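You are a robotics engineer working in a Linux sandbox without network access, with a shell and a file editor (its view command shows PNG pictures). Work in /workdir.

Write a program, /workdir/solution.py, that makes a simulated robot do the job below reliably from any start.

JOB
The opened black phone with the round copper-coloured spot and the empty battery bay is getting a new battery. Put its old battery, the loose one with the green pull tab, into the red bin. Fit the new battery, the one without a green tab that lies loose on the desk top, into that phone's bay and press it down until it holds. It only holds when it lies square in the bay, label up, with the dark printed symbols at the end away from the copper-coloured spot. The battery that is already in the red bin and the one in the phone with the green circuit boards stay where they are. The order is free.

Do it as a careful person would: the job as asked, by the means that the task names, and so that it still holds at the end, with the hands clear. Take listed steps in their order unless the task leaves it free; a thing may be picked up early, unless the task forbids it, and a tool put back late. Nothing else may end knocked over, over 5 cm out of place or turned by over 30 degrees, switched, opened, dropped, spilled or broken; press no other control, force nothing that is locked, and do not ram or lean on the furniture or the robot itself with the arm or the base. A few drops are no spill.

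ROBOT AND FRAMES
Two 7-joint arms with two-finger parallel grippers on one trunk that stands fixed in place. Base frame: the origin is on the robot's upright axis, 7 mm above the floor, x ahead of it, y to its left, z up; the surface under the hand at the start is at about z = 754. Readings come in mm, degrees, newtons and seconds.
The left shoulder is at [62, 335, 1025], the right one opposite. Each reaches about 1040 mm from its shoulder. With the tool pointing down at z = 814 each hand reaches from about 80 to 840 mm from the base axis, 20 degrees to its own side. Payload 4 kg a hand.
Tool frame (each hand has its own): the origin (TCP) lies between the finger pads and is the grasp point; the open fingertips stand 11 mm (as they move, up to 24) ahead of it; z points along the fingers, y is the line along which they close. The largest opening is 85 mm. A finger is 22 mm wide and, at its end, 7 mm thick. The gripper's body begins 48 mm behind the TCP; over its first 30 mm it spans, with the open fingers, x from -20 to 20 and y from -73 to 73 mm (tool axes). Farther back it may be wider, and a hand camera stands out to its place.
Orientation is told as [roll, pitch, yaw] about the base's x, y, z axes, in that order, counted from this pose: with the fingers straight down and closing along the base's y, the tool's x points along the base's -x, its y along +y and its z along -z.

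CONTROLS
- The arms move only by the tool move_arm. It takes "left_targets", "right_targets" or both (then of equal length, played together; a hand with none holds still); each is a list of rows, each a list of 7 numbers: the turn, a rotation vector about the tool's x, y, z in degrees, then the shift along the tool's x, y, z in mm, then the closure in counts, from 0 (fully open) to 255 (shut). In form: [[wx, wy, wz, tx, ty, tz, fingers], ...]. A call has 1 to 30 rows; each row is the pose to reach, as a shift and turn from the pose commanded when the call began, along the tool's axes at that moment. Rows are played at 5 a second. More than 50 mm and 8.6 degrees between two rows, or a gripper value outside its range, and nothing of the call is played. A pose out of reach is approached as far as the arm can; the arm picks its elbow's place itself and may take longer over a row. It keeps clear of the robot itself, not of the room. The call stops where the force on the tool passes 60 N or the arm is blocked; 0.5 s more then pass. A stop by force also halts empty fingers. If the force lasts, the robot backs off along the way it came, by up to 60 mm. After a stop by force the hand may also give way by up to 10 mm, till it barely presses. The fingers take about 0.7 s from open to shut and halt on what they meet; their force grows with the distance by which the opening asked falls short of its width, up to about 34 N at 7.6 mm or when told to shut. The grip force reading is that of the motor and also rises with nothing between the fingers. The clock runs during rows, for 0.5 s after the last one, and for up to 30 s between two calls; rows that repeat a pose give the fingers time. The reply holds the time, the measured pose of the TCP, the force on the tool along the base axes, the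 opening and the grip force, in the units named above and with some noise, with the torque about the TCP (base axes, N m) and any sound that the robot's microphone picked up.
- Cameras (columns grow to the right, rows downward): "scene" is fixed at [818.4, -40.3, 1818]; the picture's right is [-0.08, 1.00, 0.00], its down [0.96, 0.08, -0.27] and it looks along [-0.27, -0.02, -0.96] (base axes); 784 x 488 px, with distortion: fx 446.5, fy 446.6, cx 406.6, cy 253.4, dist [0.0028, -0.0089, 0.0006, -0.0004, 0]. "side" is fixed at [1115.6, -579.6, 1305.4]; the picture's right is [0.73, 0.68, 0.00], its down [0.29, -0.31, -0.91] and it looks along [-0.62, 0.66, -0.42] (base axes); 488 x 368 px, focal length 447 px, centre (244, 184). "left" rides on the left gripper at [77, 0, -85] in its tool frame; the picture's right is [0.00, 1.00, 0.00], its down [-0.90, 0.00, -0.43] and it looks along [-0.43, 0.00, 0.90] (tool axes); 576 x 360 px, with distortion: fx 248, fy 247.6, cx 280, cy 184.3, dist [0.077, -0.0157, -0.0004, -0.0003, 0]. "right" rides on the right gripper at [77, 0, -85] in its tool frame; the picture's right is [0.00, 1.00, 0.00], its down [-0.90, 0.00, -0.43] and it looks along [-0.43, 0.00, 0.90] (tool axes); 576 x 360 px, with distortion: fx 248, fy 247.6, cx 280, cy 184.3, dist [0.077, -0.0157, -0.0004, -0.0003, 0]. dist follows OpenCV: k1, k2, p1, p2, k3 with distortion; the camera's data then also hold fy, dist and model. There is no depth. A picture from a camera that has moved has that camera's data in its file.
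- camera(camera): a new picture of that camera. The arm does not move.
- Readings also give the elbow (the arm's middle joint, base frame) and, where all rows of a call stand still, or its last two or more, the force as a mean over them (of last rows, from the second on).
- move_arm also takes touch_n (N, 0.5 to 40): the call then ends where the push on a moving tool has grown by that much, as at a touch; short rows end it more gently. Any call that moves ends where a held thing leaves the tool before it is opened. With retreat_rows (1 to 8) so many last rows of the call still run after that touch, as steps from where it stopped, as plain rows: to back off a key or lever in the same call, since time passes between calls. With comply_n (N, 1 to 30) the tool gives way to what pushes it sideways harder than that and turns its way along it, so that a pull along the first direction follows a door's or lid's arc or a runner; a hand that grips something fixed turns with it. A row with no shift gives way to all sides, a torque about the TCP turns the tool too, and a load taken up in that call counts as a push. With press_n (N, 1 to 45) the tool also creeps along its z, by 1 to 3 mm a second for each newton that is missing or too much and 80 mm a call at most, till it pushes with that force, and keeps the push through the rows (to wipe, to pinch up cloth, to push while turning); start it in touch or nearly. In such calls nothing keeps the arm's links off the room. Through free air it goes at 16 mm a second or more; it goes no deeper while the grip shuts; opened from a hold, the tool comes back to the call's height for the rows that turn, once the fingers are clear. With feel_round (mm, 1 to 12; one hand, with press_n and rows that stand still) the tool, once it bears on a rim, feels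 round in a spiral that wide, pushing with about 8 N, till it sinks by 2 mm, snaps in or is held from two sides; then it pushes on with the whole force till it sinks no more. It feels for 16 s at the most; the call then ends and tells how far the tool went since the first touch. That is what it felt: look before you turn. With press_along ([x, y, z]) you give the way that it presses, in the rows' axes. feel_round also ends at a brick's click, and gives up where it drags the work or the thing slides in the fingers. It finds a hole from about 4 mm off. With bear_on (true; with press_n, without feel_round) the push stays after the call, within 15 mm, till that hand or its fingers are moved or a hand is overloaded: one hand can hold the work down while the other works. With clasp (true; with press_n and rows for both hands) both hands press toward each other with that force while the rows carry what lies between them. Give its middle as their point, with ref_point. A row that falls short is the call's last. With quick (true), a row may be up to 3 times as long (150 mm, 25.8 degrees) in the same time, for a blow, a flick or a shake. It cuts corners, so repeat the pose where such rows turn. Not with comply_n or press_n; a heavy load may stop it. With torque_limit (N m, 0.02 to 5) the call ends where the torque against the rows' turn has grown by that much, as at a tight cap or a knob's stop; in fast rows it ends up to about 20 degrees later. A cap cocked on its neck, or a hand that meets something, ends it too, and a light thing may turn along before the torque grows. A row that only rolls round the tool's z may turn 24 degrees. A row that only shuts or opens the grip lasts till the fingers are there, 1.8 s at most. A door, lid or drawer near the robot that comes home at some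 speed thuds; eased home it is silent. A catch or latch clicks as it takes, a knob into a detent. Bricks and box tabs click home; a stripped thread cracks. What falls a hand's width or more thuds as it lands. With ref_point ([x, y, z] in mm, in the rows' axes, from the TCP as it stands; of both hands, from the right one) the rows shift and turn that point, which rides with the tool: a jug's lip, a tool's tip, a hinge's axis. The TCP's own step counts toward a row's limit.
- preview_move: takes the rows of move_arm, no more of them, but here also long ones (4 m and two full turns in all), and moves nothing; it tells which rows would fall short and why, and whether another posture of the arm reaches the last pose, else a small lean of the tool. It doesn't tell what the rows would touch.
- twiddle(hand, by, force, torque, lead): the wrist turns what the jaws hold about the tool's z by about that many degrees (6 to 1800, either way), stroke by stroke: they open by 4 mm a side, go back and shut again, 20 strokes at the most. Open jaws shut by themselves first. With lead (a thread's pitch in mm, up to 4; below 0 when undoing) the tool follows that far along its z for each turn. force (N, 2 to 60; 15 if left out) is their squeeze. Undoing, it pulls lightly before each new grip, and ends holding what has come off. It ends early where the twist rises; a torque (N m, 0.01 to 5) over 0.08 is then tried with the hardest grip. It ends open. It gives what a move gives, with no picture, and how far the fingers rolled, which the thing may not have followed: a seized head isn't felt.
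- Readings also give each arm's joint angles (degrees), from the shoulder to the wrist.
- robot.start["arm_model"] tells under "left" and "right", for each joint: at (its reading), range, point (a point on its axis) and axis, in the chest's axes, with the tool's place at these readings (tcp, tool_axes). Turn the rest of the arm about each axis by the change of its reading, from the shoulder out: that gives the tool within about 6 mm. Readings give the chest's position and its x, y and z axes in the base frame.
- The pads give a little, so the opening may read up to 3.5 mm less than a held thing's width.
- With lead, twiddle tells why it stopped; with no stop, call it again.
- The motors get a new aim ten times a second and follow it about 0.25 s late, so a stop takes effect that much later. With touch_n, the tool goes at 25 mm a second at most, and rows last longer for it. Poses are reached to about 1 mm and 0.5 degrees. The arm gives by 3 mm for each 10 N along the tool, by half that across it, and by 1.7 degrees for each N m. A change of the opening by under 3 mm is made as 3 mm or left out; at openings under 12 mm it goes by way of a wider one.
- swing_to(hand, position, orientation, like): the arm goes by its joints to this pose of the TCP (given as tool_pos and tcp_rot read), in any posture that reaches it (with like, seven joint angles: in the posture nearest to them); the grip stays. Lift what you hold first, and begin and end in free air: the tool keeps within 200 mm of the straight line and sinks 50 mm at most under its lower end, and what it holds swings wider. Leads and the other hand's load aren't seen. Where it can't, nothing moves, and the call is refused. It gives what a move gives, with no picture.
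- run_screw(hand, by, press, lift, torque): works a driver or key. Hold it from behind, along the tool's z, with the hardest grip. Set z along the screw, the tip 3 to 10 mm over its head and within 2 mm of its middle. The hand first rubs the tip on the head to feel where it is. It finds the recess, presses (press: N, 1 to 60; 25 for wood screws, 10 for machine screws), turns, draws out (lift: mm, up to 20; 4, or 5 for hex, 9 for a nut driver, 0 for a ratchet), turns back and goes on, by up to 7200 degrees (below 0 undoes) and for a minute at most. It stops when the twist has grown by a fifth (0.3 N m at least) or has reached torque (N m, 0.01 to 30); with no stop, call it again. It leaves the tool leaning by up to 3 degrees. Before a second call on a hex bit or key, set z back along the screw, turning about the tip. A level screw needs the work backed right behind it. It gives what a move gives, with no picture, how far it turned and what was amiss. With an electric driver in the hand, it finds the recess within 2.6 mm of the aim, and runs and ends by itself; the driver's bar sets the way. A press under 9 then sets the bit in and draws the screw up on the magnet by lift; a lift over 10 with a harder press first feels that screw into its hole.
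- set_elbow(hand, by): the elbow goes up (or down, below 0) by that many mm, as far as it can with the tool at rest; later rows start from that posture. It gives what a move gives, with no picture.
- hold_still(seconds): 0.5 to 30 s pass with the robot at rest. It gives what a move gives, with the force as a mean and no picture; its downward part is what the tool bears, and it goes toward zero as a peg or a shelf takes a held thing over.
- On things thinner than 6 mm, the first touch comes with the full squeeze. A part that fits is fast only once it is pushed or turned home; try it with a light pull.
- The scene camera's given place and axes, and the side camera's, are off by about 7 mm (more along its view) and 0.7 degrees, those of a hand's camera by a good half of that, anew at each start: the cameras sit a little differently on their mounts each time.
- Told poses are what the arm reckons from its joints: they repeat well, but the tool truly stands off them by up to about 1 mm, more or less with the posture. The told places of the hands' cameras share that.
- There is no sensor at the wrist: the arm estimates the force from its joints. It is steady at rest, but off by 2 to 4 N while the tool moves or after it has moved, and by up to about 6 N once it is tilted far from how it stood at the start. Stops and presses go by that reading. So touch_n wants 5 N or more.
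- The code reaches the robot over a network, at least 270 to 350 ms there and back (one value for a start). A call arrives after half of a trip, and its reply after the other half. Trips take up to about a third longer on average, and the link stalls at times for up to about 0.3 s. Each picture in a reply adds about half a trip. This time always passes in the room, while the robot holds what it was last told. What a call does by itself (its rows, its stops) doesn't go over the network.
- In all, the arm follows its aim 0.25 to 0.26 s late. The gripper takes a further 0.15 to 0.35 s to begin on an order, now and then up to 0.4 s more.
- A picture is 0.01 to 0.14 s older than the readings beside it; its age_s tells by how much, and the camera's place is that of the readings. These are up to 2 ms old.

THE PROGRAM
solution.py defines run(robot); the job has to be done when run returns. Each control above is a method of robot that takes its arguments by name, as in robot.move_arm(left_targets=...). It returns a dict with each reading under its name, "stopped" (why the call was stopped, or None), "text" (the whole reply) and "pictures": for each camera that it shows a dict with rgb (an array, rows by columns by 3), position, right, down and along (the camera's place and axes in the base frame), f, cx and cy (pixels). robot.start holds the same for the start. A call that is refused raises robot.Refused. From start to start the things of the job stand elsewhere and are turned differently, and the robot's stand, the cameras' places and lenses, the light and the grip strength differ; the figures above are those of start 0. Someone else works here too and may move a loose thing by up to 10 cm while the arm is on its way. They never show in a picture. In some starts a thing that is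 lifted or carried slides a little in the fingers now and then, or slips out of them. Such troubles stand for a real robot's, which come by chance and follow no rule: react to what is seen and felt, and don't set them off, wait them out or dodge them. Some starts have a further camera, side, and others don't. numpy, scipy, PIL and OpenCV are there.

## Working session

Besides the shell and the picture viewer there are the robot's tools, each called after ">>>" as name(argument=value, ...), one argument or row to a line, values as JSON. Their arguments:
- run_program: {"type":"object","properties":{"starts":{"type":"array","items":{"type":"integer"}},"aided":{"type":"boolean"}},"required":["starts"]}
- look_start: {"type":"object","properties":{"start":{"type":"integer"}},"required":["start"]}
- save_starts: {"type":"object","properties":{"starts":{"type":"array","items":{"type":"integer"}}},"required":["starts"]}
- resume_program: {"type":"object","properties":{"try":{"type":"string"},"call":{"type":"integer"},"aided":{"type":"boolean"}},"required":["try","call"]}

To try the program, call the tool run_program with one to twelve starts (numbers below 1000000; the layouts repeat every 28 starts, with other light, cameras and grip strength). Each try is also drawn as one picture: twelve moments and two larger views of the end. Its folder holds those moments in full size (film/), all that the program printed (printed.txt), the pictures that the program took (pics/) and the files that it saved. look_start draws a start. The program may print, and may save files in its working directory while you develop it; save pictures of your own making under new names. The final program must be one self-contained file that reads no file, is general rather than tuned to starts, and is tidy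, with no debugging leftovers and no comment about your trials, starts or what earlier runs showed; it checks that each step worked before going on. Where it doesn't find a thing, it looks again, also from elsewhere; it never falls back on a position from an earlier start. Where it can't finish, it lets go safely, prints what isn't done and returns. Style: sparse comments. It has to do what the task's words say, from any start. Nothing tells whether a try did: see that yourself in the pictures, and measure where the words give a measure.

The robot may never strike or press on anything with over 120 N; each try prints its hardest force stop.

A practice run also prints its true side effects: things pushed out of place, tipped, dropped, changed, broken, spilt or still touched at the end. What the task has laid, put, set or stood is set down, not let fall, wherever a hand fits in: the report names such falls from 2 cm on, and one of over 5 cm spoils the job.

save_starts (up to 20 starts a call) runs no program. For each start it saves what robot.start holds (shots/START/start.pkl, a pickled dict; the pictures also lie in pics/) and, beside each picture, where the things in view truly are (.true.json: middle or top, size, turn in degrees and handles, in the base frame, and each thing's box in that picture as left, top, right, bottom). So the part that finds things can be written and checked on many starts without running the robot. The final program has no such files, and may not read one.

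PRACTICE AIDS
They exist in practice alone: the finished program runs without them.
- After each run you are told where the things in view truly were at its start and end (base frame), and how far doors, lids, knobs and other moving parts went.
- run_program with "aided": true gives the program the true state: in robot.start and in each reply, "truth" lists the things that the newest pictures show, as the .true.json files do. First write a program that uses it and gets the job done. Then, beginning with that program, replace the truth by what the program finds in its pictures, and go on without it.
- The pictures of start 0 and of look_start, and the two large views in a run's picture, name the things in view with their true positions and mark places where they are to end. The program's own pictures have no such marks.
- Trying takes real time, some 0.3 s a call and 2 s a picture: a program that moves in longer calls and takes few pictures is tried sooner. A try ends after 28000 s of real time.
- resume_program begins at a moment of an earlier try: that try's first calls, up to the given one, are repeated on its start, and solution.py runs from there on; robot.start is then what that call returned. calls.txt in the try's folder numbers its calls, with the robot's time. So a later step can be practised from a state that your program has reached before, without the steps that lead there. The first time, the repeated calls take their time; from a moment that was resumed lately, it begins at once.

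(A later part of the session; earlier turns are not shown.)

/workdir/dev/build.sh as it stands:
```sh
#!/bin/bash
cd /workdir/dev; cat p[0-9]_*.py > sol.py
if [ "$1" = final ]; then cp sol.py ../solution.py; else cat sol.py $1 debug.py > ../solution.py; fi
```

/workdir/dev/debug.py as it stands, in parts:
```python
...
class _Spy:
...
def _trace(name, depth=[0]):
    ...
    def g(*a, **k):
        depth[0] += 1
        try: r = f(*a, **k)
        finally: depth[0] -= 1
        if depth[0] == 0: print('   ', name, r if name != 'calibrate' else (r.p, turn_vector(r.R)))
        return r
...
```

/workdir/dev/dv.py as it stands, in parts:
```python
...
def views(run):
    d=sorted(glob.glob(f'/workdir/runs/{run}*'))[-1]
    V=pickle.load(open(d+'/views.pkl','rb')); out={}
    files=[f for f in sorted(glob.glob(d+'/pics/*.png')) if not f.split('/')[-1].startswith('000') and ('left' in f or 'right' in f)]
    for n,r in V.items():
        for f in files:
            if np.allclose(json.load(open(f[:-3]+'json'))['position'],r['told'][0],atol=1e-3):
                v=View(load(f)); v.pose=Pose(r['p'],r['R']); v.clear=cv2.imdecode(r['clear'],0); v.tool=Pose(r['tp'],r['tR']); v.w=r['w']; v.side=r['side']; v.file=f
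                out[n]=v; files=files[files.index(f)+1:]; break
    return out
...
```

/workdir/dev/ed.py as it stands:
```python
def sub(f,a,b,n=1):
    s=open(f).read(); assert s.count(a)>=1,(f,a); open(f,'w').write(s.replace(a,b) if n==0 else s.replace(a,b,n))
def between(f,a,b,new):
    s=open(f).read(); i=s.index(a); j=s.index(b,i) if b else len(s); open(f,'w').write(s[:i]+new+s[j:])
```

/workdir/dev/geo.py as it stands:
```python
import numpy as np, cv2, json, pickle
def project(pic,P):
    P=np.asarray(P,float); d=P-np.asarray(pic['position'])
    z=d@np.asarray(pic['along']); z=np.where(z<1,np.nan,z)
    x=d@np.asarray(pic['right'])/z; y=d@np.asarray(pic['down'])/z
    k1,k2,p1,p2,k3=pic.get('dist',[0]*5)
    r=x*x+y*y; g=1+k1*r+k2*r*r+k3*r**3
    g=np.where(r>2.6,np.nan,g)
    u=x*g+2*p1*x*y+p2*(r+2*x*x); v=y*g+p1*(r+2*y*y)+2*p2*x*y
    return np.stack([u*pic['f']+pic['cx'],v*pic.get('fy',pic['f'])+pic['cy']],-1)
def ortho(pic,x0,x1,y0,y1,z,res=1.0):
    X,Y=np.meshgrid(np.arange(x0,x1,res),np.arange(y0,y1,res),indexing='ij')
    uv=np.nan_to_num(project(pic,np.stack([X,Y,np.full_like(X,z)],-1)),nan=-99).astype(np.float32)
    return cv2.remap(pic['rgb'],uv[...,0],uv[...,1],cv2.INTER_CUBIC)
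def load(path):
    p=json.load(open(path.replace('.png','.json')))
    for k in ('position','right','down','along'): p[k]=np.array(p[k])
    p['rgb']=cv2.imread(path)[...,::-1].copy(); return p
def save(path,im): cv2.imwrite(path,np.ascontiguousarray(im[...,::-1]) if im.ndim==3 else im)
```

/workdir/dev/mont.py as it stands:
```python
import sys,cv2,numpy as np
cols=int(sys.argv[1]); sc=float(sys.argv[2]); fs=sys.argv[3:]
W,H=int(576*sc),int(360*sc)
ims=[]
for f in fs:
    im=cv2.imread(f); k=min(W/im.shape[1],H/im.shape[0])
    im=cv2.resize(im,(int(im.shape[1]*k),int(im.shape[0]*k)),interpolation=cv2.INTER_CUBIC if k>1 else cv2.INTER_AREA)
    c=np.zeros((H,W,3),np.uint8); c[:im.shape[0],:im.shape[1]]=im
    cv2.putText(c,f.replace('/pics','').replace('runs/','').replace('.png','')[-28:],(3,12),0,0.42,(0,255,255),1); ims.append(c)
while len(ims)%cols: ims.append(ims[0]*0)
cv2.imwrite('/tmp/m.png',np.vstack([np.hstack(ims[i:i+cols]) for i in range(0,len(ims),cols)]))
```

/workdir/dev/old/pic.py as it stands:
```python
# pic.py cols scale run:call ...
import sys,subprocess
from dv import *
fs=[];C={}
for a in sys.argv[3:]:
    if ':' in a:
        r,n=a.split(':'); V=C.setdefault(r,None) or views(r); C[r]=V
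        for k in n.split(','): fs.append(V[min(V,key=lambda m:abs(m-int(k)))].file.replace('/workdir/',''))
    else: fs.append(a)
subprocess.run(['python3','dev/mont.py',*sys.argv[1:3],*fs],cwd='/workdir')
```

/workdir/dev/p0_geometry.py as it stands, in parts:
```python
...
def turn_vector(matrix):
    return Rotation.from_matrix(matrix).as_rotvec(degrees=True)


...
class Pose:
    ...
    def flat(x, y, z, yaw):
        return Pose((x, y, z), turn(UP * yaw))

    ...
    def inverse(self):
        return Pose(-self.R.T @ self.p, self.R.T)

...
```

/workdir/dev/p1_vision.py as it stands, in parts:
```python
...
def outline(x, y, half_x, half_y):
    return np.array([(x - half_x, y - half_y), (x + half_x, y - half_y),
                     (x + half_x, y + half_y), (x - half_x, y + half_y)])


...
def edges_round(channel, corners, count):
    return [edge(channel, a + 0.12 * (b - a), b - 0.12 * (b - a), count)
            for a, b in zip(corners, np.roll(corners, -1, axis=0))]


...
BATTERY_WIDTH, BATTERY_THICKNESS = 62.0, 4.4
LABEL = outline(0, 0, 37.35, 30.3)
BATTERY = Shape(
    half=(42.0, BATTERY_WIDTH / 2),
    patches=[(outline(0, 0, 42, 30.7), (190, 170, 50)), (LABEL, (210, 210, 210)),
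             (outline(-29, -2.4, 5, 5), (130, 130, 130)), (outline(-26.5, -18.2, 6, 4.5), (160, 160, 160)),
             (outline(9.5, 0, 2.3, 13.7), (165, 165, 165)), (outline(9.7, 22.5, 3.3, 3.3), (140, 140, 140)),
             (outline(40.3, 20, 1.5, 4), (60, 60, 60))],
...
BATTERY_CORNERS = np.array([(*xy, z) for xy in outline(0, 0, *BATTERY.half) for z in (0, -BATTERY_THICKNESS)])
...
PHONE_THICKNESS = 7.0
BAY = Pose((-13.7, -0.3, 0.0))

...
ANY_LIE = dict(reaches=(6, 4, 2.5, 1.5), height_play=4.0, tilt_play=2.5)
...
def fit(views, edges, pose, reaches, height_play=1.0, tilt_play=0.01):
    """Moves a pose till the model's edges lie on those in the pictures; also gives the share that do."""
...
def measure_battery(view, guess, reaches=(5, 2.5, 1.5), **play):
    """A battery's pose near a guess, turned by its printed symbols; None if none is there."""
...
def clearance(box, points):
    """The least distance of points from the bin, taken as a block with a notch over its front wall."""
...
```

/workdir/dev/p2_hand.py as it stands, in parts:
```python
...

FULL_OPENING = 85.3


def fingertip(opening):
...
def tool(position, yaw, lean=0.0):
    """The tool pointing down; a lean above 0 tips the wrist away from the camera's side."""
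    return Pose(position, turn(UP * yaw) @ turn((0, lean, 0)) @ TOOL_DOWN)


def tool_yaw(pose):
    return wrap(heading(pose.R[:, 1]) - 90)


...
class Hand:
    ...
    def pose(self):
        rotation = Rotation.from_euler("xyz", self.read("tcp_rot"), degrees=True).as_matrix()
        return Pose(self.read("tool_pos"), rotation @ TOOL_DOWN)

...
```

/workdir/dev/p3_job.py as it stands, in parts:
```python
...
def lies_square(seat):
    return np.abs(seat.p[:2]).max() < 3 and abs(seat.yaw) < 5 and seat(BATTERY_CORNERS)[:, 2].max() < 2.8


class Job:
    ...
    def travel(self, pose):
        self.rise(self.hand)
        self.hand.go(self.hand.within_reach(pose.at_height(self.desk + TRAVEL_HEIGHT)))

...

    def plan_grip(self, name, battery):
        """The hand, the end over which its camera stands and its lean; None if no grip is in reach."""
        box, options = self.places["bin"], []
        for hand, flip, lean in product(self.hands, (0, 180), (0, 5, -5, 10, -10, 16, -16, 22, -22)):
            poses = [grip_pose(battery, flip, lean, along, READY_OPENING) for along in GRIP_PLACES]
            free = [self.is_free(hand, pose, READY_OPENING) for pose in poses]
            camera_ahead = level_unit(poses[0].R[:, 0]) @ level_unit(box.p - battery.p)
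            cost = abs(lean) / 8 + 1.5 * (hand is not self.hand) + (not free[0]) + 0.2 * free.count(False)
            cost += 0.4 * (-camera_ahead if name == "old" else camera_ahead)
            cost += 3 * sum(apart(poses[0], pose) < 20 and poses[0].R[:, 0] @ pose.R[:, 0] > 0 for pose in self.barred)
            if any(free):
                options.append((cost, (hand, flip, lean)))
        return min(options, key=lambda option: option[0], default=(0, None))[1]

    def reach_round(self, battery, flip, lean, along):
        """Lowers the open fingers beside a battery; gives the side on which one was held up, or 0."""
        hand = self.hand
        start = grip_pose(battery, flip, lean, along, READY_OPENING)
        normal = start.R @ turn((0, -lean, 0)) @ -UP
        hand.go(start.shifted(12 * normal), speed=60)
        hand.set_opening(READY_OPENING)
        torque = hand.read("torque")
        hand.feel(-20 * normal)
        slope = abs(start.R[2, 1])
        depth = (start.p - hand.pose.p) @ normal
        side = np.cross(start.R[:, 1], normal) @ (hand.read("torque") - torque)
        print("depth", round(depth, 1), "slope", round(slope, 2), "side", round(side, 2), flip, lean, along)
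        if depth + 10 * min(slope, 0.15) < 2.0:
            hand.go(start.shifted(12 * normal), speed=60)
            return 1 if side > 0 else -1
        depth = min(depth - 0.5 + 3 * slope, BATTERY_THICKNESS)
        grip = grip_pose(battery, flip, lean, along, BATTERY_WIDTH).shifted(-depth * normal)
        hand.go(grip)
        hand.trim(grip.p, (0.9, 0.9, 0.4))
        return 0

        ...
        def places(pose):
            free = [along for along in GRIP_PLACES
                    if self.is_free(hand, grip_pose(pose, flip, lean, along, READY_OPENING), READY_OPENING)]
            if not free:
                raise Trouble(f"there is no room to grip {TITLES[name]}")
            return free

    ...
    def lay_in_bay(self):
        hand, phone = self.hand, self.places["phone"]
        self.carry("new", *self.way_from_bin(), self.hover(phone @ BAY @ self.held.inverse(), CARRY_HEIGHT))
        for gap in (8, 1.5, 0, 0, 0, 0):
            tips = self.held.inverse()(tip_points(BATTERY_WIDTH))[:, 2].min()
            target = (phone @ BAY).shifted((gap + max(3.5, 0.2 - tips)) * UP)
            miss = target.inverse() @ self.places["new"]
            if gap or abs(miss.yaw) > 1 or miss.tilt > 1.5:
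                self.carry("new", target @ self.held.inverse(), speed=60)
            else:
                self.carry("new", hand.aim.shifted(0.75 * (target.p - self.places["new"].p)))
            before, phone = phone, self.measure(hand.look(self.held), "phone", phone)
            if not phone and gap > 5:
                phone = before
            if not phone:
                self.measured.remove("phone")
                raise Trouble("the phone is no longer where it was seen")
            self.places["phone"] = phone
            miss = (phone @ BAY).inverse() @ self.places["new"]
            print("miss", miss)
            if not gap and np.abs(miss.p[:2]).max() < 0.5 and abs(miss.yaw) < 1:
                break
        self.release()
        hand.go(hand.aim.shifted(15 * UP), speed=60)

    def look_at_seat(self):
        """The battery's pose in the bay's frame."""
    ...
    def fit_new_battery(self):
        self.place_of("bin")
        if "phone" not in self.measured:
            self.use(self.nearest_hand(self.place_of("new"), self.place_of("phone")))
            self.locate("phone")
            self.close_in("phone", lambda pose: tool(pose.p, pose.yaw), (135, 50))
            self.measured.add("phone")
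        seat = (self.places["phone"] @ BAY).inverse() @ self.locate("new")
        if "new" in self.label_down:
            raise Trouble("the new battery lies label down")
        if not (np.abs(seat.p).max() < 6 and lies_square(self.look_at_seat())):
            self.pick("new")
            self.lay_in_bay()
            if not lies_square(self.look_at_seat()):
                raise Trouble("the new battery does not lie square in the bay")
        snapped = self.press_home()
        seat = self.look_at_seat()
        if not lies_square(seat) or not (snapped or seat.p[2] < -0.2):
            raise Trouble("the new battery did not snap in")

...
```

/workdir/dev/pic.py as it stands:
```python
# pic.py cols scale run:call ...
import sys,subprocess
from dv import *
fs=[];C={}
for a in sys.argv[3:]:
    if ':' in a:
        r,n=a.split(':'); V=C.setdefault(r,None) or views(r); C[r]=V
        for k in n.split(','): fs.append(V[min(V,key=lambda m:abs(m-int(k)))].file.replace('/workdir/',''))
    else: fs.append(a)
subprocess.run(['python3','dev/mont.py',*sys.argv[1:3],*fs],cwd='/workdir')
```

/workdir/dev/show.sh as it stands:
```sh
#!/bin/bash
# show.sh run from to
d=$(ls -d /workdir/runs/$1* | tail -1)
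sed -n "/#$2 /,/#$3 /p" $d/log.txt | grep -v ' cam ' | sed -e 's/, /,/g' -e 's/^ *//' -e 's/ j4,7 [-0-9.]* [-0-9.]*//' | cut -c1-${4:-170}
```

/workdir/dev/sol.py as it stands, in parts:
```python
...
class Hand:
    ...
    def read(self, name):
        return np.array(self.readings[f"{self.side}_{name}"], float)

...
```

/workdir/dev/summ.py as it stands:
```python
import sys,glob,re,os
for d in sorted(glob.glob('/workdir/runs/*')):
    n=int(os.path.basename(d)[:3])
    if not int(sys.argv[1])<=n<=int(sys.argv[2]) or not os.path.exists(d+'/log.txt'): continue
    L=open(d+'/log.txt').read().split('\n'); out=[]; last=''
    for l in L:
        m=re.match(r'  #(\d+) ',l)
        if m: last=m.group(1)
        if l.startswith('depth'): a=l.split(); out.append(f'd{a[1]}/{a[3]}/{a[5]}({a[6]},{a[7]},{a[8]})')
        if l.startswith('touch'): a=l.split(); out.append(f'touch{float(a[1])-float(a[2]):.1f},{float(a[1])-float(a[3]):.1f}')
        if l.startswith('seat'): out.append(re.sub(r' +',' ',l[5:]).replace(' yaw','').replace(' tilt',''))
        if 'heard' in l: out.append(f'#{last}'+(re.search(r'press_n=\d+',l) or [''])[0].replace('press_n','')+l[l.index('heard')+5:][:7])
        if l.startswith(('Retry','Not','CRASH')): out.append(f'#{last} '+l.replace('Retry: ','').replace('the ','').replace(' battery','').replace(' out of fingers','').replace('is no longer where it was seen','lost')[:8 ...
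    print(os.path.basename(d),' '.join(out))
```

```bash
cd /workdir/dev; sed -i 's/(r.p, turn_vector(r.R)))/(r[0].p, turn_vector(r[0].R), r[1]))/' debug.py; ./build.sh; python3 -m pyflakes sol.py 2>&1 | head
```

```text
python3.13: No module named pyflakes
```

>>> run_program(
  starts=[2],
  aided=true,
)

```text
start 2: the program ran to its end; ended at 279 s after 148 calls; force stops 0; side effects: none; picture: runs/013_start2/film.png
truly, at the start (base frame, mm): green-tab battery middle [535.0, 158.0, 755.0], turned -87.0 degrees; red battery bin middle [860.0, -38.0, 817.0], turned -88.0 degrees; opened black phone middle [423.0, 19.0, 758.0], turned -27.0 degrees; needle cap middle [551.0, -260.0, 870.0], turned -87.0 degrees; spirit bottle cap middle [610.0, 248.0, 858.0], turned -87.0 degrees; board cover middle [448.0, 68.0, 761.0], turned -27.0 degrees; cased phone middle [446.0, 257.0, 757.0], turned -100.0 degrees; green battery pull tab middle [543.0, 134.0, 758.0], turned to 7.9 degrees (shut 0.0, open 150.0); glass spirit bottle middle [610.0, 248.0, 807.0], turned -87.0 degrees; needle bottle middle [551.0, -260.0, 807.0], turned -87.0 degrees; steel tweezers middle [446.0, -196.0, 760.0], turned -65.0 degrees; tweezer leg middle [441.0, -204.0, 760.0], turned to -0.0 degrees (shut 0.0, open 4.0); flat pry tool middle [433.0, -245.0, 757.0], turned -61.0 degrees; precision screwdriver middle [523.0, 5.0, 761.0], turned -59.0 degrees; white phone plug middle [369.0, 312.0, 755.0], turned 96.0 degrees; grey back shell middle [461.0, -98.0, 759.0], turned -75.0 degrees
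truly, at the end (base frame, mm): green-tab battery middle [833.0, -59.0, 763.0], turned -122.0 degrees; red battery bin middle [860.0, -38.0, 817.0], turned -88.0 degrees; opened black phone middle [423.0, 20.0, 758.0], turned -27.0 degrees; needle cap middle [551.0, -260.0, 870.0], turned -87.0 degrees; white phone plug middle [369.0, 312.0, 755.0], turned 96.0 degrees; spirit bottle cap middle [610.0, 248.0, 858.0], turned -87.0 degrees; wipe sachet middle [438.0, -317.0, 756.0], turned -86.0 degrees; glue tube middle [436.0, -368.0, 760.0], turned -90.0 degrees; cased phone middle [446.0, 257.0, 757.0], turned -100.0 degrees; grey phone case middle [449.0, 366.0, 757.0], turned -82.0 degrees; flat pry tool middle [433.0, -245.0, 757.0], turned -61.0 degrees; needle bottle middle [551.0, -260.0, 807.0], turned -87.0 degrees; tweezer leg middle [441.0, -204.0, 760.0], turned to -0.0 degrees (shut 0.0, open 4.0); steel tweezers middle [446.0, -196.0, 760.0], turned -65.0 degrees; orange toothbrush middle [507.0, -291.0, 765.0], turned 91.0 degrees; blue opening pick middle [512.0, -314.0, 756.0], turned 113.0 degrees
truly, parts that move: green battery pull tab turns from 0 (shut) to 150 (open) degrees: 7.9 at the start, 7.1 to 7.9 on the way, 7.1 at the end; tweezer leg turns from 0 (shut) to 4 (open) degrees: -0 at the start, -0 to -0 on the way, -0 at the end; precision screwdriver swivel cap turns from 0 (shut) to 360 (open) degrees: -0 at the start, -0 to 44.4 on the way, 44.4 at the end; pad plus key slides from 0 (shut) to 2 (open) mm: -0 at the start, -0 to -0 on the way, -0 at the end; pad minus key slides from 0 (shut) to 2 (open) mm: -0 at the start, -0 to -0 on the way, -0 at the end; pad Enter key slides from 0 (shut) to 2 (open) mm: -0 at the start, -0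 to -0 on the way, -0 at the end; pad 6 key slides from 0 (shut) to 2 (open) mm: -0 at the start, -0 to -0 on the way, -0 at the end; pad 9 key slides from 0 (shut) to 2 (open) mm: -0 at the start, -0 to -0 on the way, -0 at the end
Retry: the new battery slipped out of the fingers
```

```bash
cd /workdir; python3 dev/summ.py 13 13; tail -4 runs/013_start2/log.txt | cut -c1-200
```

```text
013_start2 d2.7/0.0/0.0(180,0,0) d3.0/0.0/0.08(0,0,0) #99 new slipped; d4.3/0.07/-0.09(0,0,0) <[0.29 0.03 0.14] 0.29 0.3> #141=12: snap <[ 0.54 -0.02 -1.02] 0.20 0.1>
seat <[ 0.54 -0.02 -1.02] yaw 0.20 tilt 0.1>
  #146 t273.7 r [417.5, 6.7, 938.0] [0.2, -0.3, 62.8] F [-0.1, -0.8, -0.4] w 84.8 0.0 j4,7 88.6 -130.3
  #147 t277.2 r [341.0, -303.0, 1127.7] [0.2, -0.4, 62.9] F [-1.4, -0.2, 1.0] w 84.8 0.1 j4,7 97.1 -143.7
  #148 t278.9 r [340.6, -299.2, 1130.1] [0.2, -0.3, 62.9] F [-1.5, -1.1, 0.7] w 84.8 0.0 j4,7 96.7 -143.9
```

```bash
cd /workdir; dev/show.sh 013_start2 17 62 130 | grep -v -E 'TRUE|measure_b' | sed -e 's/ F \[[^]]*\]//' -e 's/stopped in row//'; grep -A1 '#99 ' runs/013_start2/log.txt | cut -c1-120
```

```text
calibrate (array([-0.5 , 3.19, 6.76]),array([0.05,0.02,0.56]),760.0340132623696)
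#18 t35.6 l [823.2,-37.2,956.7] [-0.6,29.9,151.4] w 85.2 0.1
fit (<[861.32 -37.89 879.69] yaw 1.58 tilt 0.0>,0.9722222222222222)
fit (<[861.41 -37.71 879.46] yaw 1.42 tilt 0.0>,1.0)
#20 t38.5 l [826.8,-39.0,955.6] [-3.9,29.3,135.0] w 85.2 0.0
fit (<[861.37 -37.95 880.13] yaw 1.46 tilt 0.0>,1.0)
fit (<[861.52 -37.93 879.84] yaw 1.42 tilt 0.0>,1.0)
#22 t42.6 l [527.5,188.1,955.7] [-0.1,0.1,136.7] w 85.2 0.0
find_batteries [('old',<[534.28 157.7  753.67] yaw 2.39 tilt 1.1>)]
#24 t47.0 l [534.8,157.8,955.6] [0.2,0.2,-177.8] w 85.2 0.0
#25 t48.8 l [534.3,158.0,905.2] [0.2,0.1,-177.8] w 85.2 0.1
#27 t53.9 l [533.6,157.1,825.9] [0.2,0.1,-177.8] w 85.2 0.0 touch_n=8
#29 t57.3 l [533.5,156.7,789.4] [0.2,0.1,-177.8] w 85.2 0.2 touch_n=8
#31 t59.6 l [534.0,156.7,783.9] [-0.1,0.0,-177.4] w 85.2 0.1
#32 t61.1 l [534.1,156.7,784.0] [-0.1,0.0,-177.4] w 69.2 0.2
#33 t64.4 l [534.0,157.1,769.4] [0.0,-0.1,-177.5] w 69.2 0.4 touch_n=6.0  12 (left hand): TOUCH
depth 2.7 slope 0.0 side 0.0 180 0 0
#34 t66.1 l [534.1,156.8,771.7] [-0.1,0.0,-177.4] w 69.2 0.0
#35 t67.7 l [534.0,156.8,771.6] [-0.1,0.0,-177.4] w 65.2 0.0
#36 t69.2 l [534.0,156.8,771.6] [-0.1,0.0,-177.4] w 62.4 0.0
#37 t70.8 l [534.0,156.6,771.8] [0.0,0.0,-177.4] w 62.0 21.0
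#38 t72.1 l [534.0,156.6,771.9] [0.0,0.0,-177.4] w 62.0 42.6
held [-0.45  0.37 16.76] [   0.35   -0.05 -179.69]
#40 t74.9 l [534.3,156.2,802.5] [0.0,0.0,-177.5] w 62.0 42.6
held [-0.58 -0.05 16.89] [   0.22   -0.03 -179.76]
entry [149,149,148,147,144,146] <[-36.91 -15.5  -11.74] yaw -35.00 tilt 27.0>
#42 t79.5 l [644.4,-43.5,802.4] [0.1,0.1,146.4] w 62.0 42.5
held [-0.69  0.1  16.76] [   0.13   -0.23 -179.81]
has_bin_moved False
entry [149,149,149,147,144,146] <[-36.91 -15.5  -11.79] yaw -35.00 tilt 27.0>
#45 t85.2 l [825.2,-54.5,868.1] [0.2,26.9,146.6] w 62.0 41.7
held [-0.2   0.15 16.36] [   0.37   -0.22 -179.68]
#47 t89.5 l [825.0,-54.6,806.9] [0.2,26.8,146.6] w 62.0 42.2 touch_n=8
#48 t92.5 l [825.2,-54.9,794.2] [-0.1,26.9,146.3] w 62.0 42.3 touch_n=6.0  10 (left hand): TOUCH
held [-0.54  0.03 16.56] [ -1.2    0.92 179.99]
#50 t94.7 l [825.0,-54.8,794.0] [-0.1,26.9,146.4] w 66.8 0.0
#51 t97.8 l [825.0,-54.6,940.3] [-0.5,30.9,146.3] w 66.8 0.0
#52 t99.3 l [825.0,-54.7,940.5] [-0.5,30.9,146.3] w 84.8 0.1
#53 t101.0 l [797.1,-36.4,956.0] [-3.2,26.1,145.9] w 84.8 0.1
find_batteries [('old',<[833.83 -59.16 763.05] yaw -32.37 tilt 1.3>)]
#55 t106.9 l [339.1,301.1,1129.3] [-0.1,0.2,147.2] w 84.8 0.0
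find_batteries [('fitted',<[631.9  -47.51 763.03] yaw 63.16 tilt 1.2>),('new',<[ 736.11 -147.81  753.37] yaw 91.84 tilt 7.1>),('bi
find_phone <[445.5   25.24 760.21] yaw 62.64 tilt 0.0>
#58 t115.1 r [509.6,-39.2,985.8] [0.0,0.1,0.0] w 85.2 0.1
#60 t117.8 r [509.6,-40.1,946.0] [0.2,17.8,0.2] w 85.2 0.0
#62 t122.2 r [509.9,-39.7,955.9] [-0.1,-12.1,-50.0] w 85.2 0.1
  #99 t196.2 r [463.9, -25.7, 800.2] [0.1, -0.1, 68.8] F [0.5, 0.7, 0.9] w 51.2 0.1 j4,7 94.2 -110.5 stopped in row 20 (
      TRUE new battery [491.0, -52.0, 764.0] -29.0 6
```

>>> resume_program(
  try="010_start2",
  call=117,
  aided=true,
)

```text
start 2: the program ran to its end; ended at 565 s after 190 calls; force stops 0; side effects: none; picture: runs/014_start2/film.png
truly, at the start (base frame, mm): green-tab battery middle [535.0, 158.0, 755.0], turned -87.0 degrees; red battery bin middle [860.0, -38.0, 817.0], turned -88.0 degrees; opened black phone middle [423.0, 19.0, 758.0], turned -27.0 degrees; needle cap middle [551.0, -260.0, 870.0], turned -87.0 degrees; spirit bottle cap middle [610.0, 248.0, 858.0], turned -87.0 degrees; board cover middle [448.0, 68.0, 761.0], turned -27.0 degrees; cased phone middle [446.0, 257.0, 757.0], turned -100.0 degrees; green battery pull tab middle [543.0, 134.0, 758.0], turned to 7.9 degrees (shut 0.0, open 150.0); glass spirit bottle middle [610.0, 248.0, 807.0], turned -87.0 degrees; needle bottle middle [551.0, -260.0, 807.0], turned -87.0 degrees; steel tweezers middle [446.0, -196.0, 760.0], turned -65.0 degrees; tweezer leg middle [441.0, -204.0, 760.0], turned to -0.0 degrees (shut 0.0, open 4.0); flat pry tool middle [433.0, -245.0, 757.0], turned -61.0 degrees; precision screwdriver middle [523.0, 5.0, 761.0], turned -59.0 degrees;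 white phone plug middle [369.0, 312.0, 755.0], turned 96.0 degrees; grey back shell middle [461.0, -98.0, 759.0], turned -75.0 degrees
truly, at the end (base frame, mm): green-tab battery middle [692.0, -16.0, 764.0], turned -83.0 degrees; red battery bin middle [860.0, -38.0, 817.0], turned -88.0 degrees; opened black phone middle [424.0, 19.0, 758.0], turned -27.0 degrees; needle cap middle [551.0, -260.0, 870.0], turned -87.0 degrees; white phone plug middle [369.0, 312.0, 755.0], turned 96.0 degrees; spirit bottle cap middle [610.0, 248.0, 858.0], turned -87.0 degrees; wipe sachet middle [438.0, -317.0, 756.0], turned -86.0 degrees; glue tube middle [436.0, -368.0, 760.0], turned -90.0 degrees; cased phone middle [446.0, 257.0, 757.0], turned -100.0 degrees; grey phone case middle [449.0, 366.0, 757.0], turned -82.0 degrees; flat pry tool middle [433.0, -245.0, 757.0], turned -61.0 degrees; needle bottle middle [551.0, -260.0, 807.0], turned -87.0 degrees; tweezer leg middle [441.0, -204.0, 760.0], turned to -0.0 degrees (shut 0.0, open 4.0); steel tweezers middle [446.0, -196.0, 760.0], turned -65.0 degrees; orange toothbrush middle [507.0, -291.0, 765.0], turned 91.0 degrees; blue opening pick middle [512.0, -314.0, 756.0], turned 113.0 degrees
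truly, parts that move: green battery pull tab turns from 0 (shut) to 150 (open) degrees: 7.9 at the start, 2.2 to 7.9 on the way, 2.2 at the end; tweezer leg turns from 0 (shut) to 4 (open) degrees: -0 at the start, -0 to -0 on the way, -0 at the end; precision screwdriver swivel cap turns from 0 (shut) to 360 (open) degrees: -0 at the start, -0.3 to -0 on the way, -0.1 at the end; right mouse button slides from 0 (shut) to 1 (open) mm: -0 at the start, -0 to -0 on the way, -0 at the end; pad Enter key slides from 0 (shut) to 2 (open) mm: -0 at the start, -0 to -0 on the way, -0 at the end; pad dot key slides from 0 (shut) to 2 (open) mm: -0 at the start, -0 to -0 on the way, -0 at the end; pad 3 key slides from 0 (shut) to 2 (open) mm: -0 at the start, -0 to -0 on the way, -0 at the end; pad 0 key slides from 0 (shut) to 2 (open) mm: -0 at the start, -0 to -0 on the way, -0 at the end
Retry: the old battery is no longer where it was seen
Retry: the old battery is no longer where it was seen
Retry: the old battery is no longer where it was seen
Retry: the old battery is no longer where it was seen
Retry: the old battery is no longer where it was seen
Not done: the old battery is not in the bin: the old battery is no longer where it was seen
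Retry: the new battery slipped out of the fingers
Retry: the new battery slipped out of the fingers
```

```bash
cd /workdir; python3 dev/summ.py 14 14; tail -4 runs/014*/log.txt | cut -c1-200
```

```text
014_start2 #30 old lost; #40 old lost; #50 old lost; #60 old lost; #70 old lost; #71 Not done: old is not in bin: old lost; d2.6/0.09/0.05(0,-5,-20) #104 new slipped; d2.7/0.23/0.11(0,0,0) #133 new slipped; d6.8/0.05/-0.23(0,0,0) <[ 0.62 -0.23 0.11] -0.45 0.5> #184=12: snap <[ 0.59 -0.05 -1.05] -0.47 0.3>
    measure_battery <[417.4    7.83 760.07] yaw 62.18 tilt 0.3>
seat <[ 0.59 -0.05 -1.05] yaw -0.47 tilt 0.3>
  #189 t561.8 r [416.9, 7.7, 938.8] [-0.2, -0.1, 62.6] F [-0.8, 0.4, 0.6] w 85.2 0.1 j4,7 88.5 -121.3
  #190 t565.3 r [340.1, -300.0, 1130.0] [0.0, 0.0, 62.6] F [-0.4, 0.2, -0.1] w 85.2 0.0 j4,7 96.8 -98.0
```

```bash
cd /workdir; dev/show.sh 014_start2 22 31 150 | grep -v -E 'TRUE' | sed -e 's/ F \[[^]]*\]//'; grep 'TRUE new' runs/014_start2/log.txt | awk 'NR%3==1' | tr -d ' \n' | sed 's/TRUEnewbattery/ /g'; cd dev; python3 pic.py 2 1.1 014_start2:28,30,116,145
```

```text
#22 t256.3 r [681.0,-39.7,953.9] [0.2,0.1,-133.6] w 85.2 0.2
find_batteries [('new',<[ 694.34 -133.38  759.39] yaw 87.43 tilt 4.3>),('old',<[690.9  -16.94 763.76] yaw 7.21 tilt 6.7>),('fitted',<[612.9  -53.15 76
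#24 t260.8 r [692.3,-17.7,953.2] [-7.6,1.7,-172.6] w 85.2 0.0
#25 t262.5 r [692.0,-18.6,915.3] [-6.7,-0.2,-172.6] w 85.2 0.0
measure_battery <[690.53 -16.55 763.61] yaw 6.84 tilt 10.5>
#27 t267.6 r [672.7,-20.7,838.0] [-7.7,-7.1,-173.2] w 85.2 0.0 touch_n=8
measure_battery <[690.04 -17.21 764.79] yaw 6.23 tilt 8.9>
#29 t271.2 r [691.4,-18.6,800.1] [-7.1,-5.3,-173.6] w 85.2 0.1 touch_n=8
measure_battery None
Retry: the old battery is no longer where it was seen
#31 t275.1 r [691.7,-19.3,938.7] [-9.4,0.0,-173.8] w 85.2 0.0
 [695.0,-133.0,758.0]-2.05 [652.0,-136.0,764.0]-3.013 [487.0,-37.0,786.0]-23.03 [416.0,5.0,768.0]-27.01 [416.0,7.0,766.0]-27.01 [417.0,7.0,760.0]-28.00
```

View /tmp/m.png

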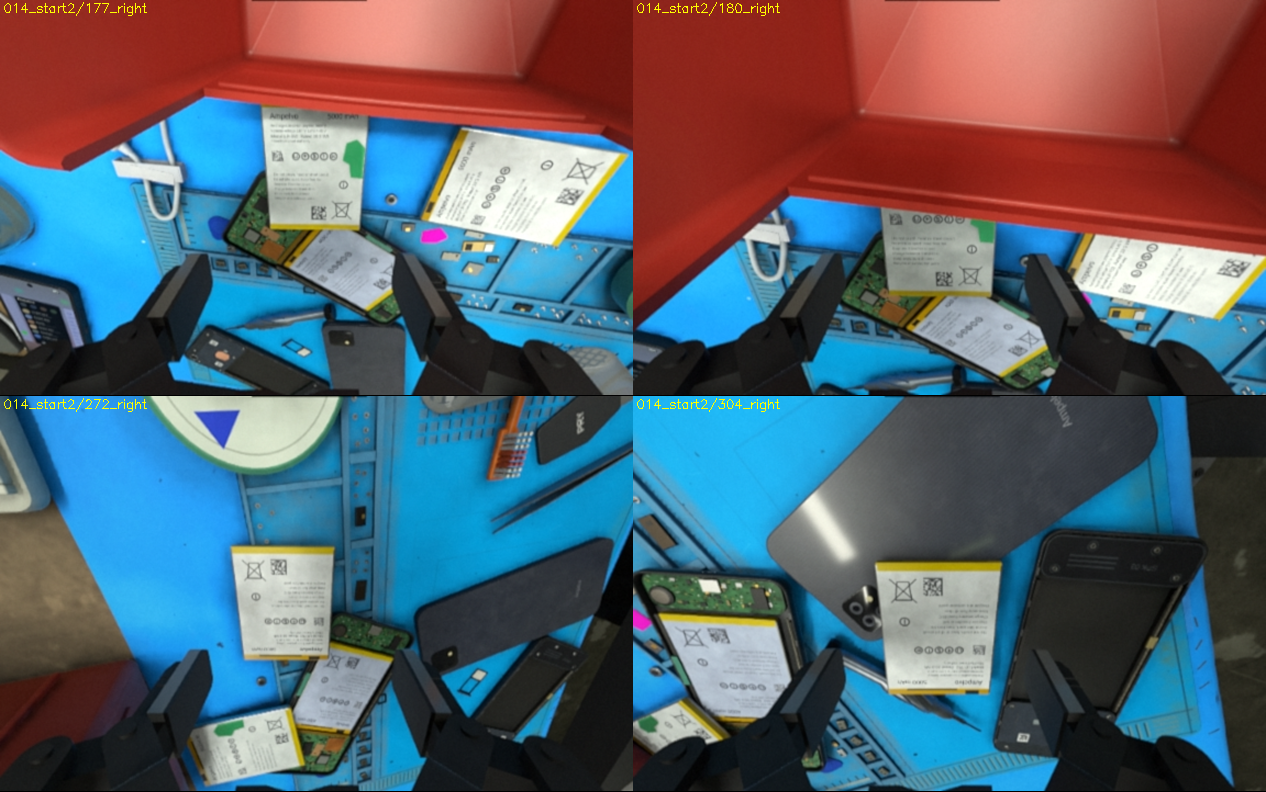

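```bash
cd /workdir/dev; cat > /tmp/t.py <<'E'
from dv import *
import re
R=[]
for d in sorted(glob.glob('/workdir/runs/01[01]_*')):
    r=d.split('/')[-1]; V=pickle.load(open(d+'/views.pkl','rb'))
    import dv; g=glob.glob; dv.glob.glob=lambda p,g=g,d=d:[d] if p.endswith(r+'*') else g(p)
    V=views(r); dv.glob.glob=g
    L=open(d+'/log.txt').read().split('\n'); cams=[]; done=set()
    for l in L:
        m=re.match(r'  #(\d+) cam (left|right)',l)
        if m: cams.append(int(m.group(1)))
        m=re.match(r'    measure_battery <\[(.*)\] yaw (\S+)',l)
        if m: P=Pose.flat(*map(float,m.group(1).split()),float(m.group(2)))
        if l.startswith('ground') and V[cams[-1]].side not in done:
            done.add(V[cams[-1]].side); gr=float(l.split()[1]); vs=[V[n] for n in cams[-3:]]
            b=measure_battery(vs[-1],P,**ANY_LIE); c=fit(vs,BATTERY.edges,P,(3,1.5),height_play=4,tilt_play=2.5)[0]
            R.append([P.p[2]-gr,b.p[2]-gr,c.p[2]-gr,*turn_vector(P.R.T@b.R)[:2],*turn_vector(P.R.T@c.R)[:2],(vs[0].told.inverse()@vs[0].pose).p[2]])
R=np.array(R); print(len(R)); print(R.mean(0)); print(R.std(0)); print(R.min(0)); print(R.max(0)); print(np.corrcoef(R[:,1],R[:,-1])[0,1])
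E
python3 -c "exec(open('/tmp/t.py').read())"; grep -h calibrate ../runs/01[034]_start2/log.txt
```

```text
27
[ 3.93  3.54  3.78  0.02 -0.55  0.35 -0.23  1.02]
[1.01 1.04 1.05 0.24 0.2  0.3  0.4  6.57]
[  2.57   2.15   2.39  -0.45  -1.08  -0.27  -1.25 -11.4 ]
[ 8.26  7.97  8.06  0.45 -0.26  1.13  0.59 17.67]
0.20109860591539985
    calibrate (array([-0.65,  3.58,  5.47]), array([0.17, 0.02, 0.57]))
    calibrate (array([  3.35,  -2.84, -10.98]), array([-0.1 ,  0.04, -0.05]))
    calibrate (array([-0.5 ,  3.19,  6.76]), array([0.05, 0.02, 0.56]), 760.0340132623696)
    calibrate (array([  3.23,  -2.84, -10.55]), array([-0.09,  0.03,  0.06]), 756.9377893448867)
    calibrate (array([  3.13,  -3.  , -10.25]), array([-0.13,  0.07, -0.02]), 758.0494644762928)
```

```bash
cd /workdir/dev; sed -i "s|d=sorted(glob.glob(f'/workdir/runs/{run}\*'))\[-1\]|d=(glob.glob(f'/workdir/runs/{run}') or sorted(glob.glob(f'/workdir/runs/{run}*')))[-1]|" dv.py; sed -i 's|^d=.*|d=$( (ls -d /workdir/runs/$1 \|\| ls -d /workdir/runs/$1*) 2>/dev/null \| tail -1)|' show.sh; cat > /tmp/t.py <<'E'
from dv import *
import re,sol
D=[];S=[]
for d in sorted(glob.glob('/workdir/runs/01[01]_*')):
    V=views(d.split('/')[-1])
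    L=open(d+'/log.txt').read().split('\n'); cams=[]; done=set(); snap=False
    for l in L:
        m=re.match(r'  #(\d+) cam (left|right)',l)
        if m: cams.append(int(m.group(1)))
        m=re.match(r'    measure_battery <\[(.*)\] yaw (\S+)',l)
        if m: P=Pose.flat(*map(float,m.group(1).split()),float(m.group(2)))
        m=re.match(r'    measure_phone <\[(.*)\] yaw (\S+)',l)
        if m: Q=Pose.flat(*map(float,m.group(1).split()),float(m.group(2)))
        if l.startswith('ground') and V[cams[-1]].side not in done and P.p[2]-float(l.split()[1])<5.5:
            done.add(V[cams[-1]].side); D.append((V[cams[-1]],P,float(l.split()[1])))
        if l.startswith('touch'): T=float(l.split()[1]); pre=(V[cams[-1]],P,Q)
        snap|='snap' in l
        if l.startswith('seat') and snap: S.append((V[cams[-1]],P,Q,T,pre))
for a,b in ((37.35,30.3),(37.35,30.1),(37.25,30.05)):
    BATTERY.edges=edges_round(whiteness,outline(0,0,a,b),20); R=[]
    for v,P,gr in D:
        c=measure_battery(v,P,**ANY_LIE); R.append([c.p[2]-gr,*turn_vector(P.R.T@c.R)[:2]])
    R=np.array(R); print(a,b,R.mean(0),R.std(0),R.min(0),R.max(0)); R=[]
    for v,P,Q,T,pre in S:
        c=Q.inverse()@measure_battery(v,P,**ANY_LIE); c0=measure_battery(pre[0],pre[1],**ANY_LIE); R.append([*c.p,*turn_vector(c.R)[:2],c0.p[2]-pre[2].p[2],T-c0.p[2],T-Q.p[2]])
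    R=np.array(R); print('   seat',R.mean(0),R.std(0))
E
python3 -c "exec(open('/tmp/t.py').read())"
```

```text
37.35 30.3 [ 3.37  0.01 -0.55] [0.57 0.24 0.21] [ 2.15 -0.45 -1.08] [ 4.48  0.45 -0.26]
   seat [-13.52  -0.26  -0.64   0.16  -0.29   0.57   0.38   1.01] [0.11 0.03 0.06 0.12 0.16 0.1  0.41 0.43]
37.35 30.1 [ 4.06  0.03 -0.05] [0.57 0.23 0.2 ] [ 2.86 -0.41 -0.55] [5.16 0.44 0.24]
   seat [-13.88  -0.25   0.08   0.15   0.22   1.28  -0.33   1.01] [0.1  0.05 0.05 0.13 0.16 0.09 0.43 0.43]
37.25 30.05 [ 4.26  0.02 -0.13] [0.57 0.23 0.2 ] [ 3.05 -0.42 -0.64] [5.36 0.44 0.16]
   seat [-14.02  -0.25   0.28   0.15   0.14   1.48  -0.53   1.01] [0.1  0.05 0.05 0.13 0.16 0.1  0.43 0.43]
```

```bash
cd /workdir/dev; python3 - <<'E'
from ed import *
sub('p1_vision.py','37.35, 30.3','37.3, 30.1')
sub('p1_vision.py','BAY = Pose((-13.7, -0.3, 0.0))','BAY = Pose((-13.9, -0.25, 0.0))')
f='p3_job.py'
sub(f,'''    def plan_grip(self''','''    def is_in_sight(self, battery, pose):
        lines = np.linspace(battery(BATTERY_CORNERS[::2]), pose(CAMERA_PLACE), 20)
        return clearance(self.places["bin"], lines.reshape(-1, 3)) > -6

    def plan_grip(self''')
sub(f,'''            cost += 0.4 * (-camera_ahead if name == "old" else camera_ahead)
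''','''            cost += 0.4 * (-camera_ahead if name == "old" else camera_ahead)
            cost += 5 * (not self.is_in_sight(battery, poses[0]))
''')
sub(f,'max() < 2.8','max() < 3.4')
sub(f,'seat.p[2] < -0.2','seat.p[2] < 0.5')
sub(f,'max(3.5, 0.2 - tips)','max(4.2, 0.4 - tips)')
sub(f,'min(slope, 0.15) < 2.0','min(slope, 0.15) < 2.3')
sub('p2_hand.py','FULL_OPENING = 85.3\n','FULL_OPENING = 85.3\nCAMERA_PLACE = (77.0, 0.0, -85.0)\n')
E
cat > x2.py <<'E'


_fit = Job.fit_new_battery
def _fit2(self):
    _fit(self)
    h = self.hand
    self.travel(tool(h.aim.p, tool_yaw(h.aim) + 180))
    self.look_at_seat()
Job.fit_new_battery = _fit2
E
./build.sh x2.py
```

```text
(no output)
```

>>> resume_program(
  try="010_start2",
  call=117,
  aided=true,
)

```text
start 2: the program ran to its end; ended at 804 s after 298 calls; force stops 0; side effects: none; picture: runs/015_start2/film.png
truly, at the start (base frame, mm): green-tab battery middle [535.0, 158.0, 755.0], turned -87.0 degrees; red battery bin middle [860.0, -38.0, 817.0], turned -88.0 degrees; opened black phone middle [423.0, 19.0, 758.0], turned -27.0 degrees; needle cap middle [551.0, -260.0, 870.0], turned -87.0 degrees; spirit bottle cap middle [610.0, 248.0, 858.0], turned -87.0 degrees; board cover middle [448.0, 68.0, 761.0], turned -27.0 degrees; cased phone middle [446.0, 257.0, 757.0], turned -100.0 degrees; green battery pull tab middle [543.0, 134.0, 758.0], turned to 7.9 degrees (shut 0.0, open 150.0); glass spirit bottle middle [610.0, 248.0, 807.0], turned -87.0 degrees; needle bottle middle [551.0, -260.0, 807.0], turned -87.0 degrees; steel tweezers middle [446.0, -196.0, 760.0], turned -65.0 degrees; tweezer leg middle [441.0, -204.0, 760.0], turned to -0.0 degrees (shut 0.0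, open 4.0); flat pry tool middle [433.0, -245.0, 757.0], turned -61.0 degrees; precision screwdriver middle [523.0, 5.0, 761.0], turned -59.0 degrees; white phone plug middle [369.0, 312.0, 755.0], turned 96.0 degrees; grey back shell middle [461.0, -98.0, 759.0], turned -75.0 degrees
truly, at the end (base frame, mm): green-tab battery middle [831.0, -21.0, 763.0], turned -53.0 degrees; red battery bin middle [861.0, -37.0, 817.0], turned -88.0 degrees; opened black phone middle [428.0, 19.0, 758.0], turned -27.0 degrees; needle cap middle [551.0, -260.0, 870.0], turned -87.0 degrees; white phone plug middle [369.0, 312.0, 755.0], turned 96.0 degrees; wipe sachet middle [438.0, -317.0, 756.0], turned -86.0 degrees; spirit bottle cap middle [610.0, 248.0, 858.0], turned -87.0 degrees; glue tube middle [436.0, -368.0, 760.0], turned -90.0 degrees; cased phone middle [446.0, 257.0, 757.0], turned -100.0 degrees; grey phone case middle [449.0, 366.0, 757.0], turned -82.0 degrees; flat pry tool middle [433.0, -245.0, 757.0], turned -61.0 degrees; needle bottle middle [551.0, -260.0, 807.0], turned -87.0 degrees; tweezer leg middle [441.0, -204.0, 760.0], turned to -0.0 degrees (shut 0.0, open 4.0); steel tweezers middle [446.0, -196.0, 760.0], turned -65.0 degrees; orange toothbrush middle [507.0, -291.0, 765.0], turned 91.0 degrees; blue opening pick middle [512.0, -314.0, 756.0], turned 113.0 degrees
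truly, parts that move: green battery pull tab turns from 0 (shut) to 150 (open) degrees: 7.9 at the start, 2.2 to 7.9 on the way, 3.1 at the end; tweezer leg turns from 0 (shut) to 4 (open) degrees: -0 at the start, -0 to -0 on the way, -0 at the end; precision screwdriver swivel cap turns from 0 (shut) to 360 (open) degrees: -0 at the start, -0 to -0 on the way, -0 at the end; pad plus key slides from 0 (shut) to 2 (open) mm: -0 at the start, -0 to -0 on the way, -0 at the end; pad Enter key slides from 0 (shut) to 2 (open) mm: -0 at the start, -0 to -0 on the way, -0 at the end; pad minus key slides from 0 (shut) to 2 (open) mm: -0 at the start, -0 to -0 on the way, -0 at the end; pad 6 key slides from 0 (shut) to 2 (open) mm: -0 at the start, -0 to -0 on the way, -0 at the end; pad 9 key slides from 0 (shut) to 2 (open) mm: -0 at the start, -0 to -0 on the way, -0 at the end
Retry: the new battery does not lie square in the bay
Retry: the fingers did not get round the new battery
Retry: the fingers did not get round the new battery
Retry: the fingers did not get round the new battery
Retry: the right hand did not get there (stopped in row 5 (right hand): the held thing left the tool; the commanded pose is now the measured one)
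Retry: the fingers did not get round the new battery
Retry: the fingers did not get round the new battery
Not done: the new battery is not fitted: the fingers did not get round the new battery
```

>>> resume_program(
  try="011_start14",
  call=128,
  aided=true,
)

```text
start 14: the program ran to its end; ended at 426 s after 99 calls; force stops 0; side effects: none; picture: runs/016_start14/film.png
truly, at the start (base frame, mm): green-tab battery middle [517.0, 173.0, 763.0], turned -84.0 degrees; red battery bin middle [855.0, -1.0, 826.0], turned -85.0 degrees; opened black phone middle [415.0, 28.0, 767.0], turned -24.0 degrees; needle cap middle [560.0, -242.0, 879.0], turned -84.0 degrees; spirit bottle cap middle [587.0, 268.0, 866.0], turned -84.0 degrees; board cover middle [437.0, 78.0, 770.0], turned -24.0 degrees; cased phone middle [422.0, 266.0, 766.0], turned -96.0 degrees; speaker cover middle [387.0, -34.0, 770.0], turned -24.0 degrees; white phone plug middle [342.0, 317.0, 764.0], turned 99.0 degrees; green battery pull tab middle [527.0, 150.0, 767.0], turned to 7.9 degrees (shut 0.0, open 150.0); steel tweezers middle [451.0, -186.0, 768.0], turned -62.0 degrees; tweezer leg middle [447.0, -194.0, 768.0], turned to -0.0 degrees (shut 0.0, open 4.0)
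truly, at the end (base frame, mm): green-tab battery middle [843.0, -13.0, 772.0], turned 54.0 degrees; red battery bin middle [855.0, -1.0, 826.0], turned -85.0 degrees; opened black phone middle [415.0, 28.0, 767.0], turned -24.0 degrees; needle cap middle [560.0, -242.0, 879.0], turned -84.0 degrees; spirit bottle cap middle [587.0, 268.0, 866.0], turned -84.0 degrees; white phone plug middle [342.0, 317.0, 764.0], turned 99.0 degrees; cased phone middle [422.0, 266.0, 766.0], turned -96.0 degrees; grey phone case middle [418.0, 375.0, 766.0], turned -79.0 degrees; wipe sachet middle [451.0, -306.0, 765.0], turned -83.0 degrees; glue tube middle [453.0, -358.0, 768.0], turned -87.0 degrees; flat pry tool middle [441.0, -235.0, 765.0], turned -58.0 degrees; tweezer leg middle [447.0, -194.0, 768.0], turned to -0.0 degrees (shut 0.0, open 4.0); steel tweezers middle [451.0, -186.0, 768.0], turned -62.0 degrees; needle bottle middle [560.0, -242.0, 815.0], turned -84.0 degrees; orange toothbrush middle [519.0, -277.0, 774.0], turned 94.0 degrees; glass spirit bottle middle [587.0, 268.0, 815.0], turned -84.0 degrees
truly, parts that move: green battery pull tab turns from 0 (shut) to 150 (open) degrees: 7.9 at the start, 4.2 to 7.9 on the way, 4.2 at the end; tweezer leg turns from 0 (shut) to 4 (open) degrees: -0 at the start, -0 to -0 on the way, -0 at the end; left mouse button slides from 0 (shut) to 1 (open) mm: -0 at the start, -0 to -0 on the way, -0 at the end; right mouse button slides from 0 (shut) to 1 (open) mm: -0 at the start, -0 to -0 on the way, -0 at the end; precision screwdriver swivel cap turns from 0 (shut) to 360 (open) degrees: -0 at the start, -0 to -0 on the way, -0 at the end; pad dot key slides from 0 (shut) to 2 (open) mm: -0 at the start, -0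 to -0 on the way, -0 at the end; pad 0 key slides from 0 (shut) to 2 (open) mm: -0 at the start, -0 to -0 on the way, -0 at the end; board holder jaw slides from 0 (shut) to 26 (open) mm: -0 at the start, -0 to -0 on the way, -0 at the end
Retry: the old battery slipped out of the fingers
Retry: the old battery slipped out of the fingers
Retry: the right hand did not get there (out of reach)
Retry: the right hand did not get there (out of reach)
Retry: the right hand did not get there (out of reach)
Retry: the right hand did not get there (out of reach)
Retry: the right hand did not get there (out of reach)
Not done: the new battery is not fitted: the right hand did not get there (out of reach)
```

```bash
cd /workdir; python3 dev/summ.py 15 16
```

```text
015_start2 #26 there is no room to grip old; d7.2/0.11/0.18(180,16,0) d3.9/0.09/0.03(0,-5,-20) <[-3.17 -0.2 1.83] 0.07 3.5> #116 new does not lie square in bay; <[-3.45 -0.16 2.07] 0.06 3.5> d1.1/0.0/-0.03(0,0,0) d2.2/0.0/-0.18(0,0,-20) d0.1/0.0/0.19(0,0,20) #146 fingers did not get round new; <[-2.03 -4.11 2. ] -0.15 3.3> d2.3/0.0/-0.29(0,0,0) #179 fingers did not get round new; d0.3/0.0/0.17(0,0,0) d0.5/0.0/-0.12(0,0,-20) d0.3/0.0/0.42(0,0,20) #207 fingers did not get round new; d3.9/0.0/-0.01(0,0,0) #234 right hand did not get there (stopped in row 5 (right hand): held thing left too; d-0.3/0.0/0.23(0,0,0) d0.0/0.0/0.15(0,0,-20) d-0.2/0.0/0.37(0,0,20) #266 fingers did not get round new; d-0.3/0.0/-0.16(0,0,0) d-0.4/0.0/0.02(0,0,-20) d-0.2/0.0/0.27(0,0,20) #294 fingers did not get round new; #297 Not done: new is not fitted: fingers did not get round new;
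016_start14 #7 left hand did not get there (out of reach); d6.1/0.03/0.07(0,0,0) #47 old slipped; d5.0/0.0/-0.21(0,0,0) #78 old slipped; #90 right hand did not get there (out of reach); #92 right hand did not get there (out of reach); #94 right hand did not get there (out of reach); #96 right hand did not get there (out of reach); #98 right hand did not get there (out of reach); #98 Not done: new is not fitted: right hand did not get there (out of reach);
```

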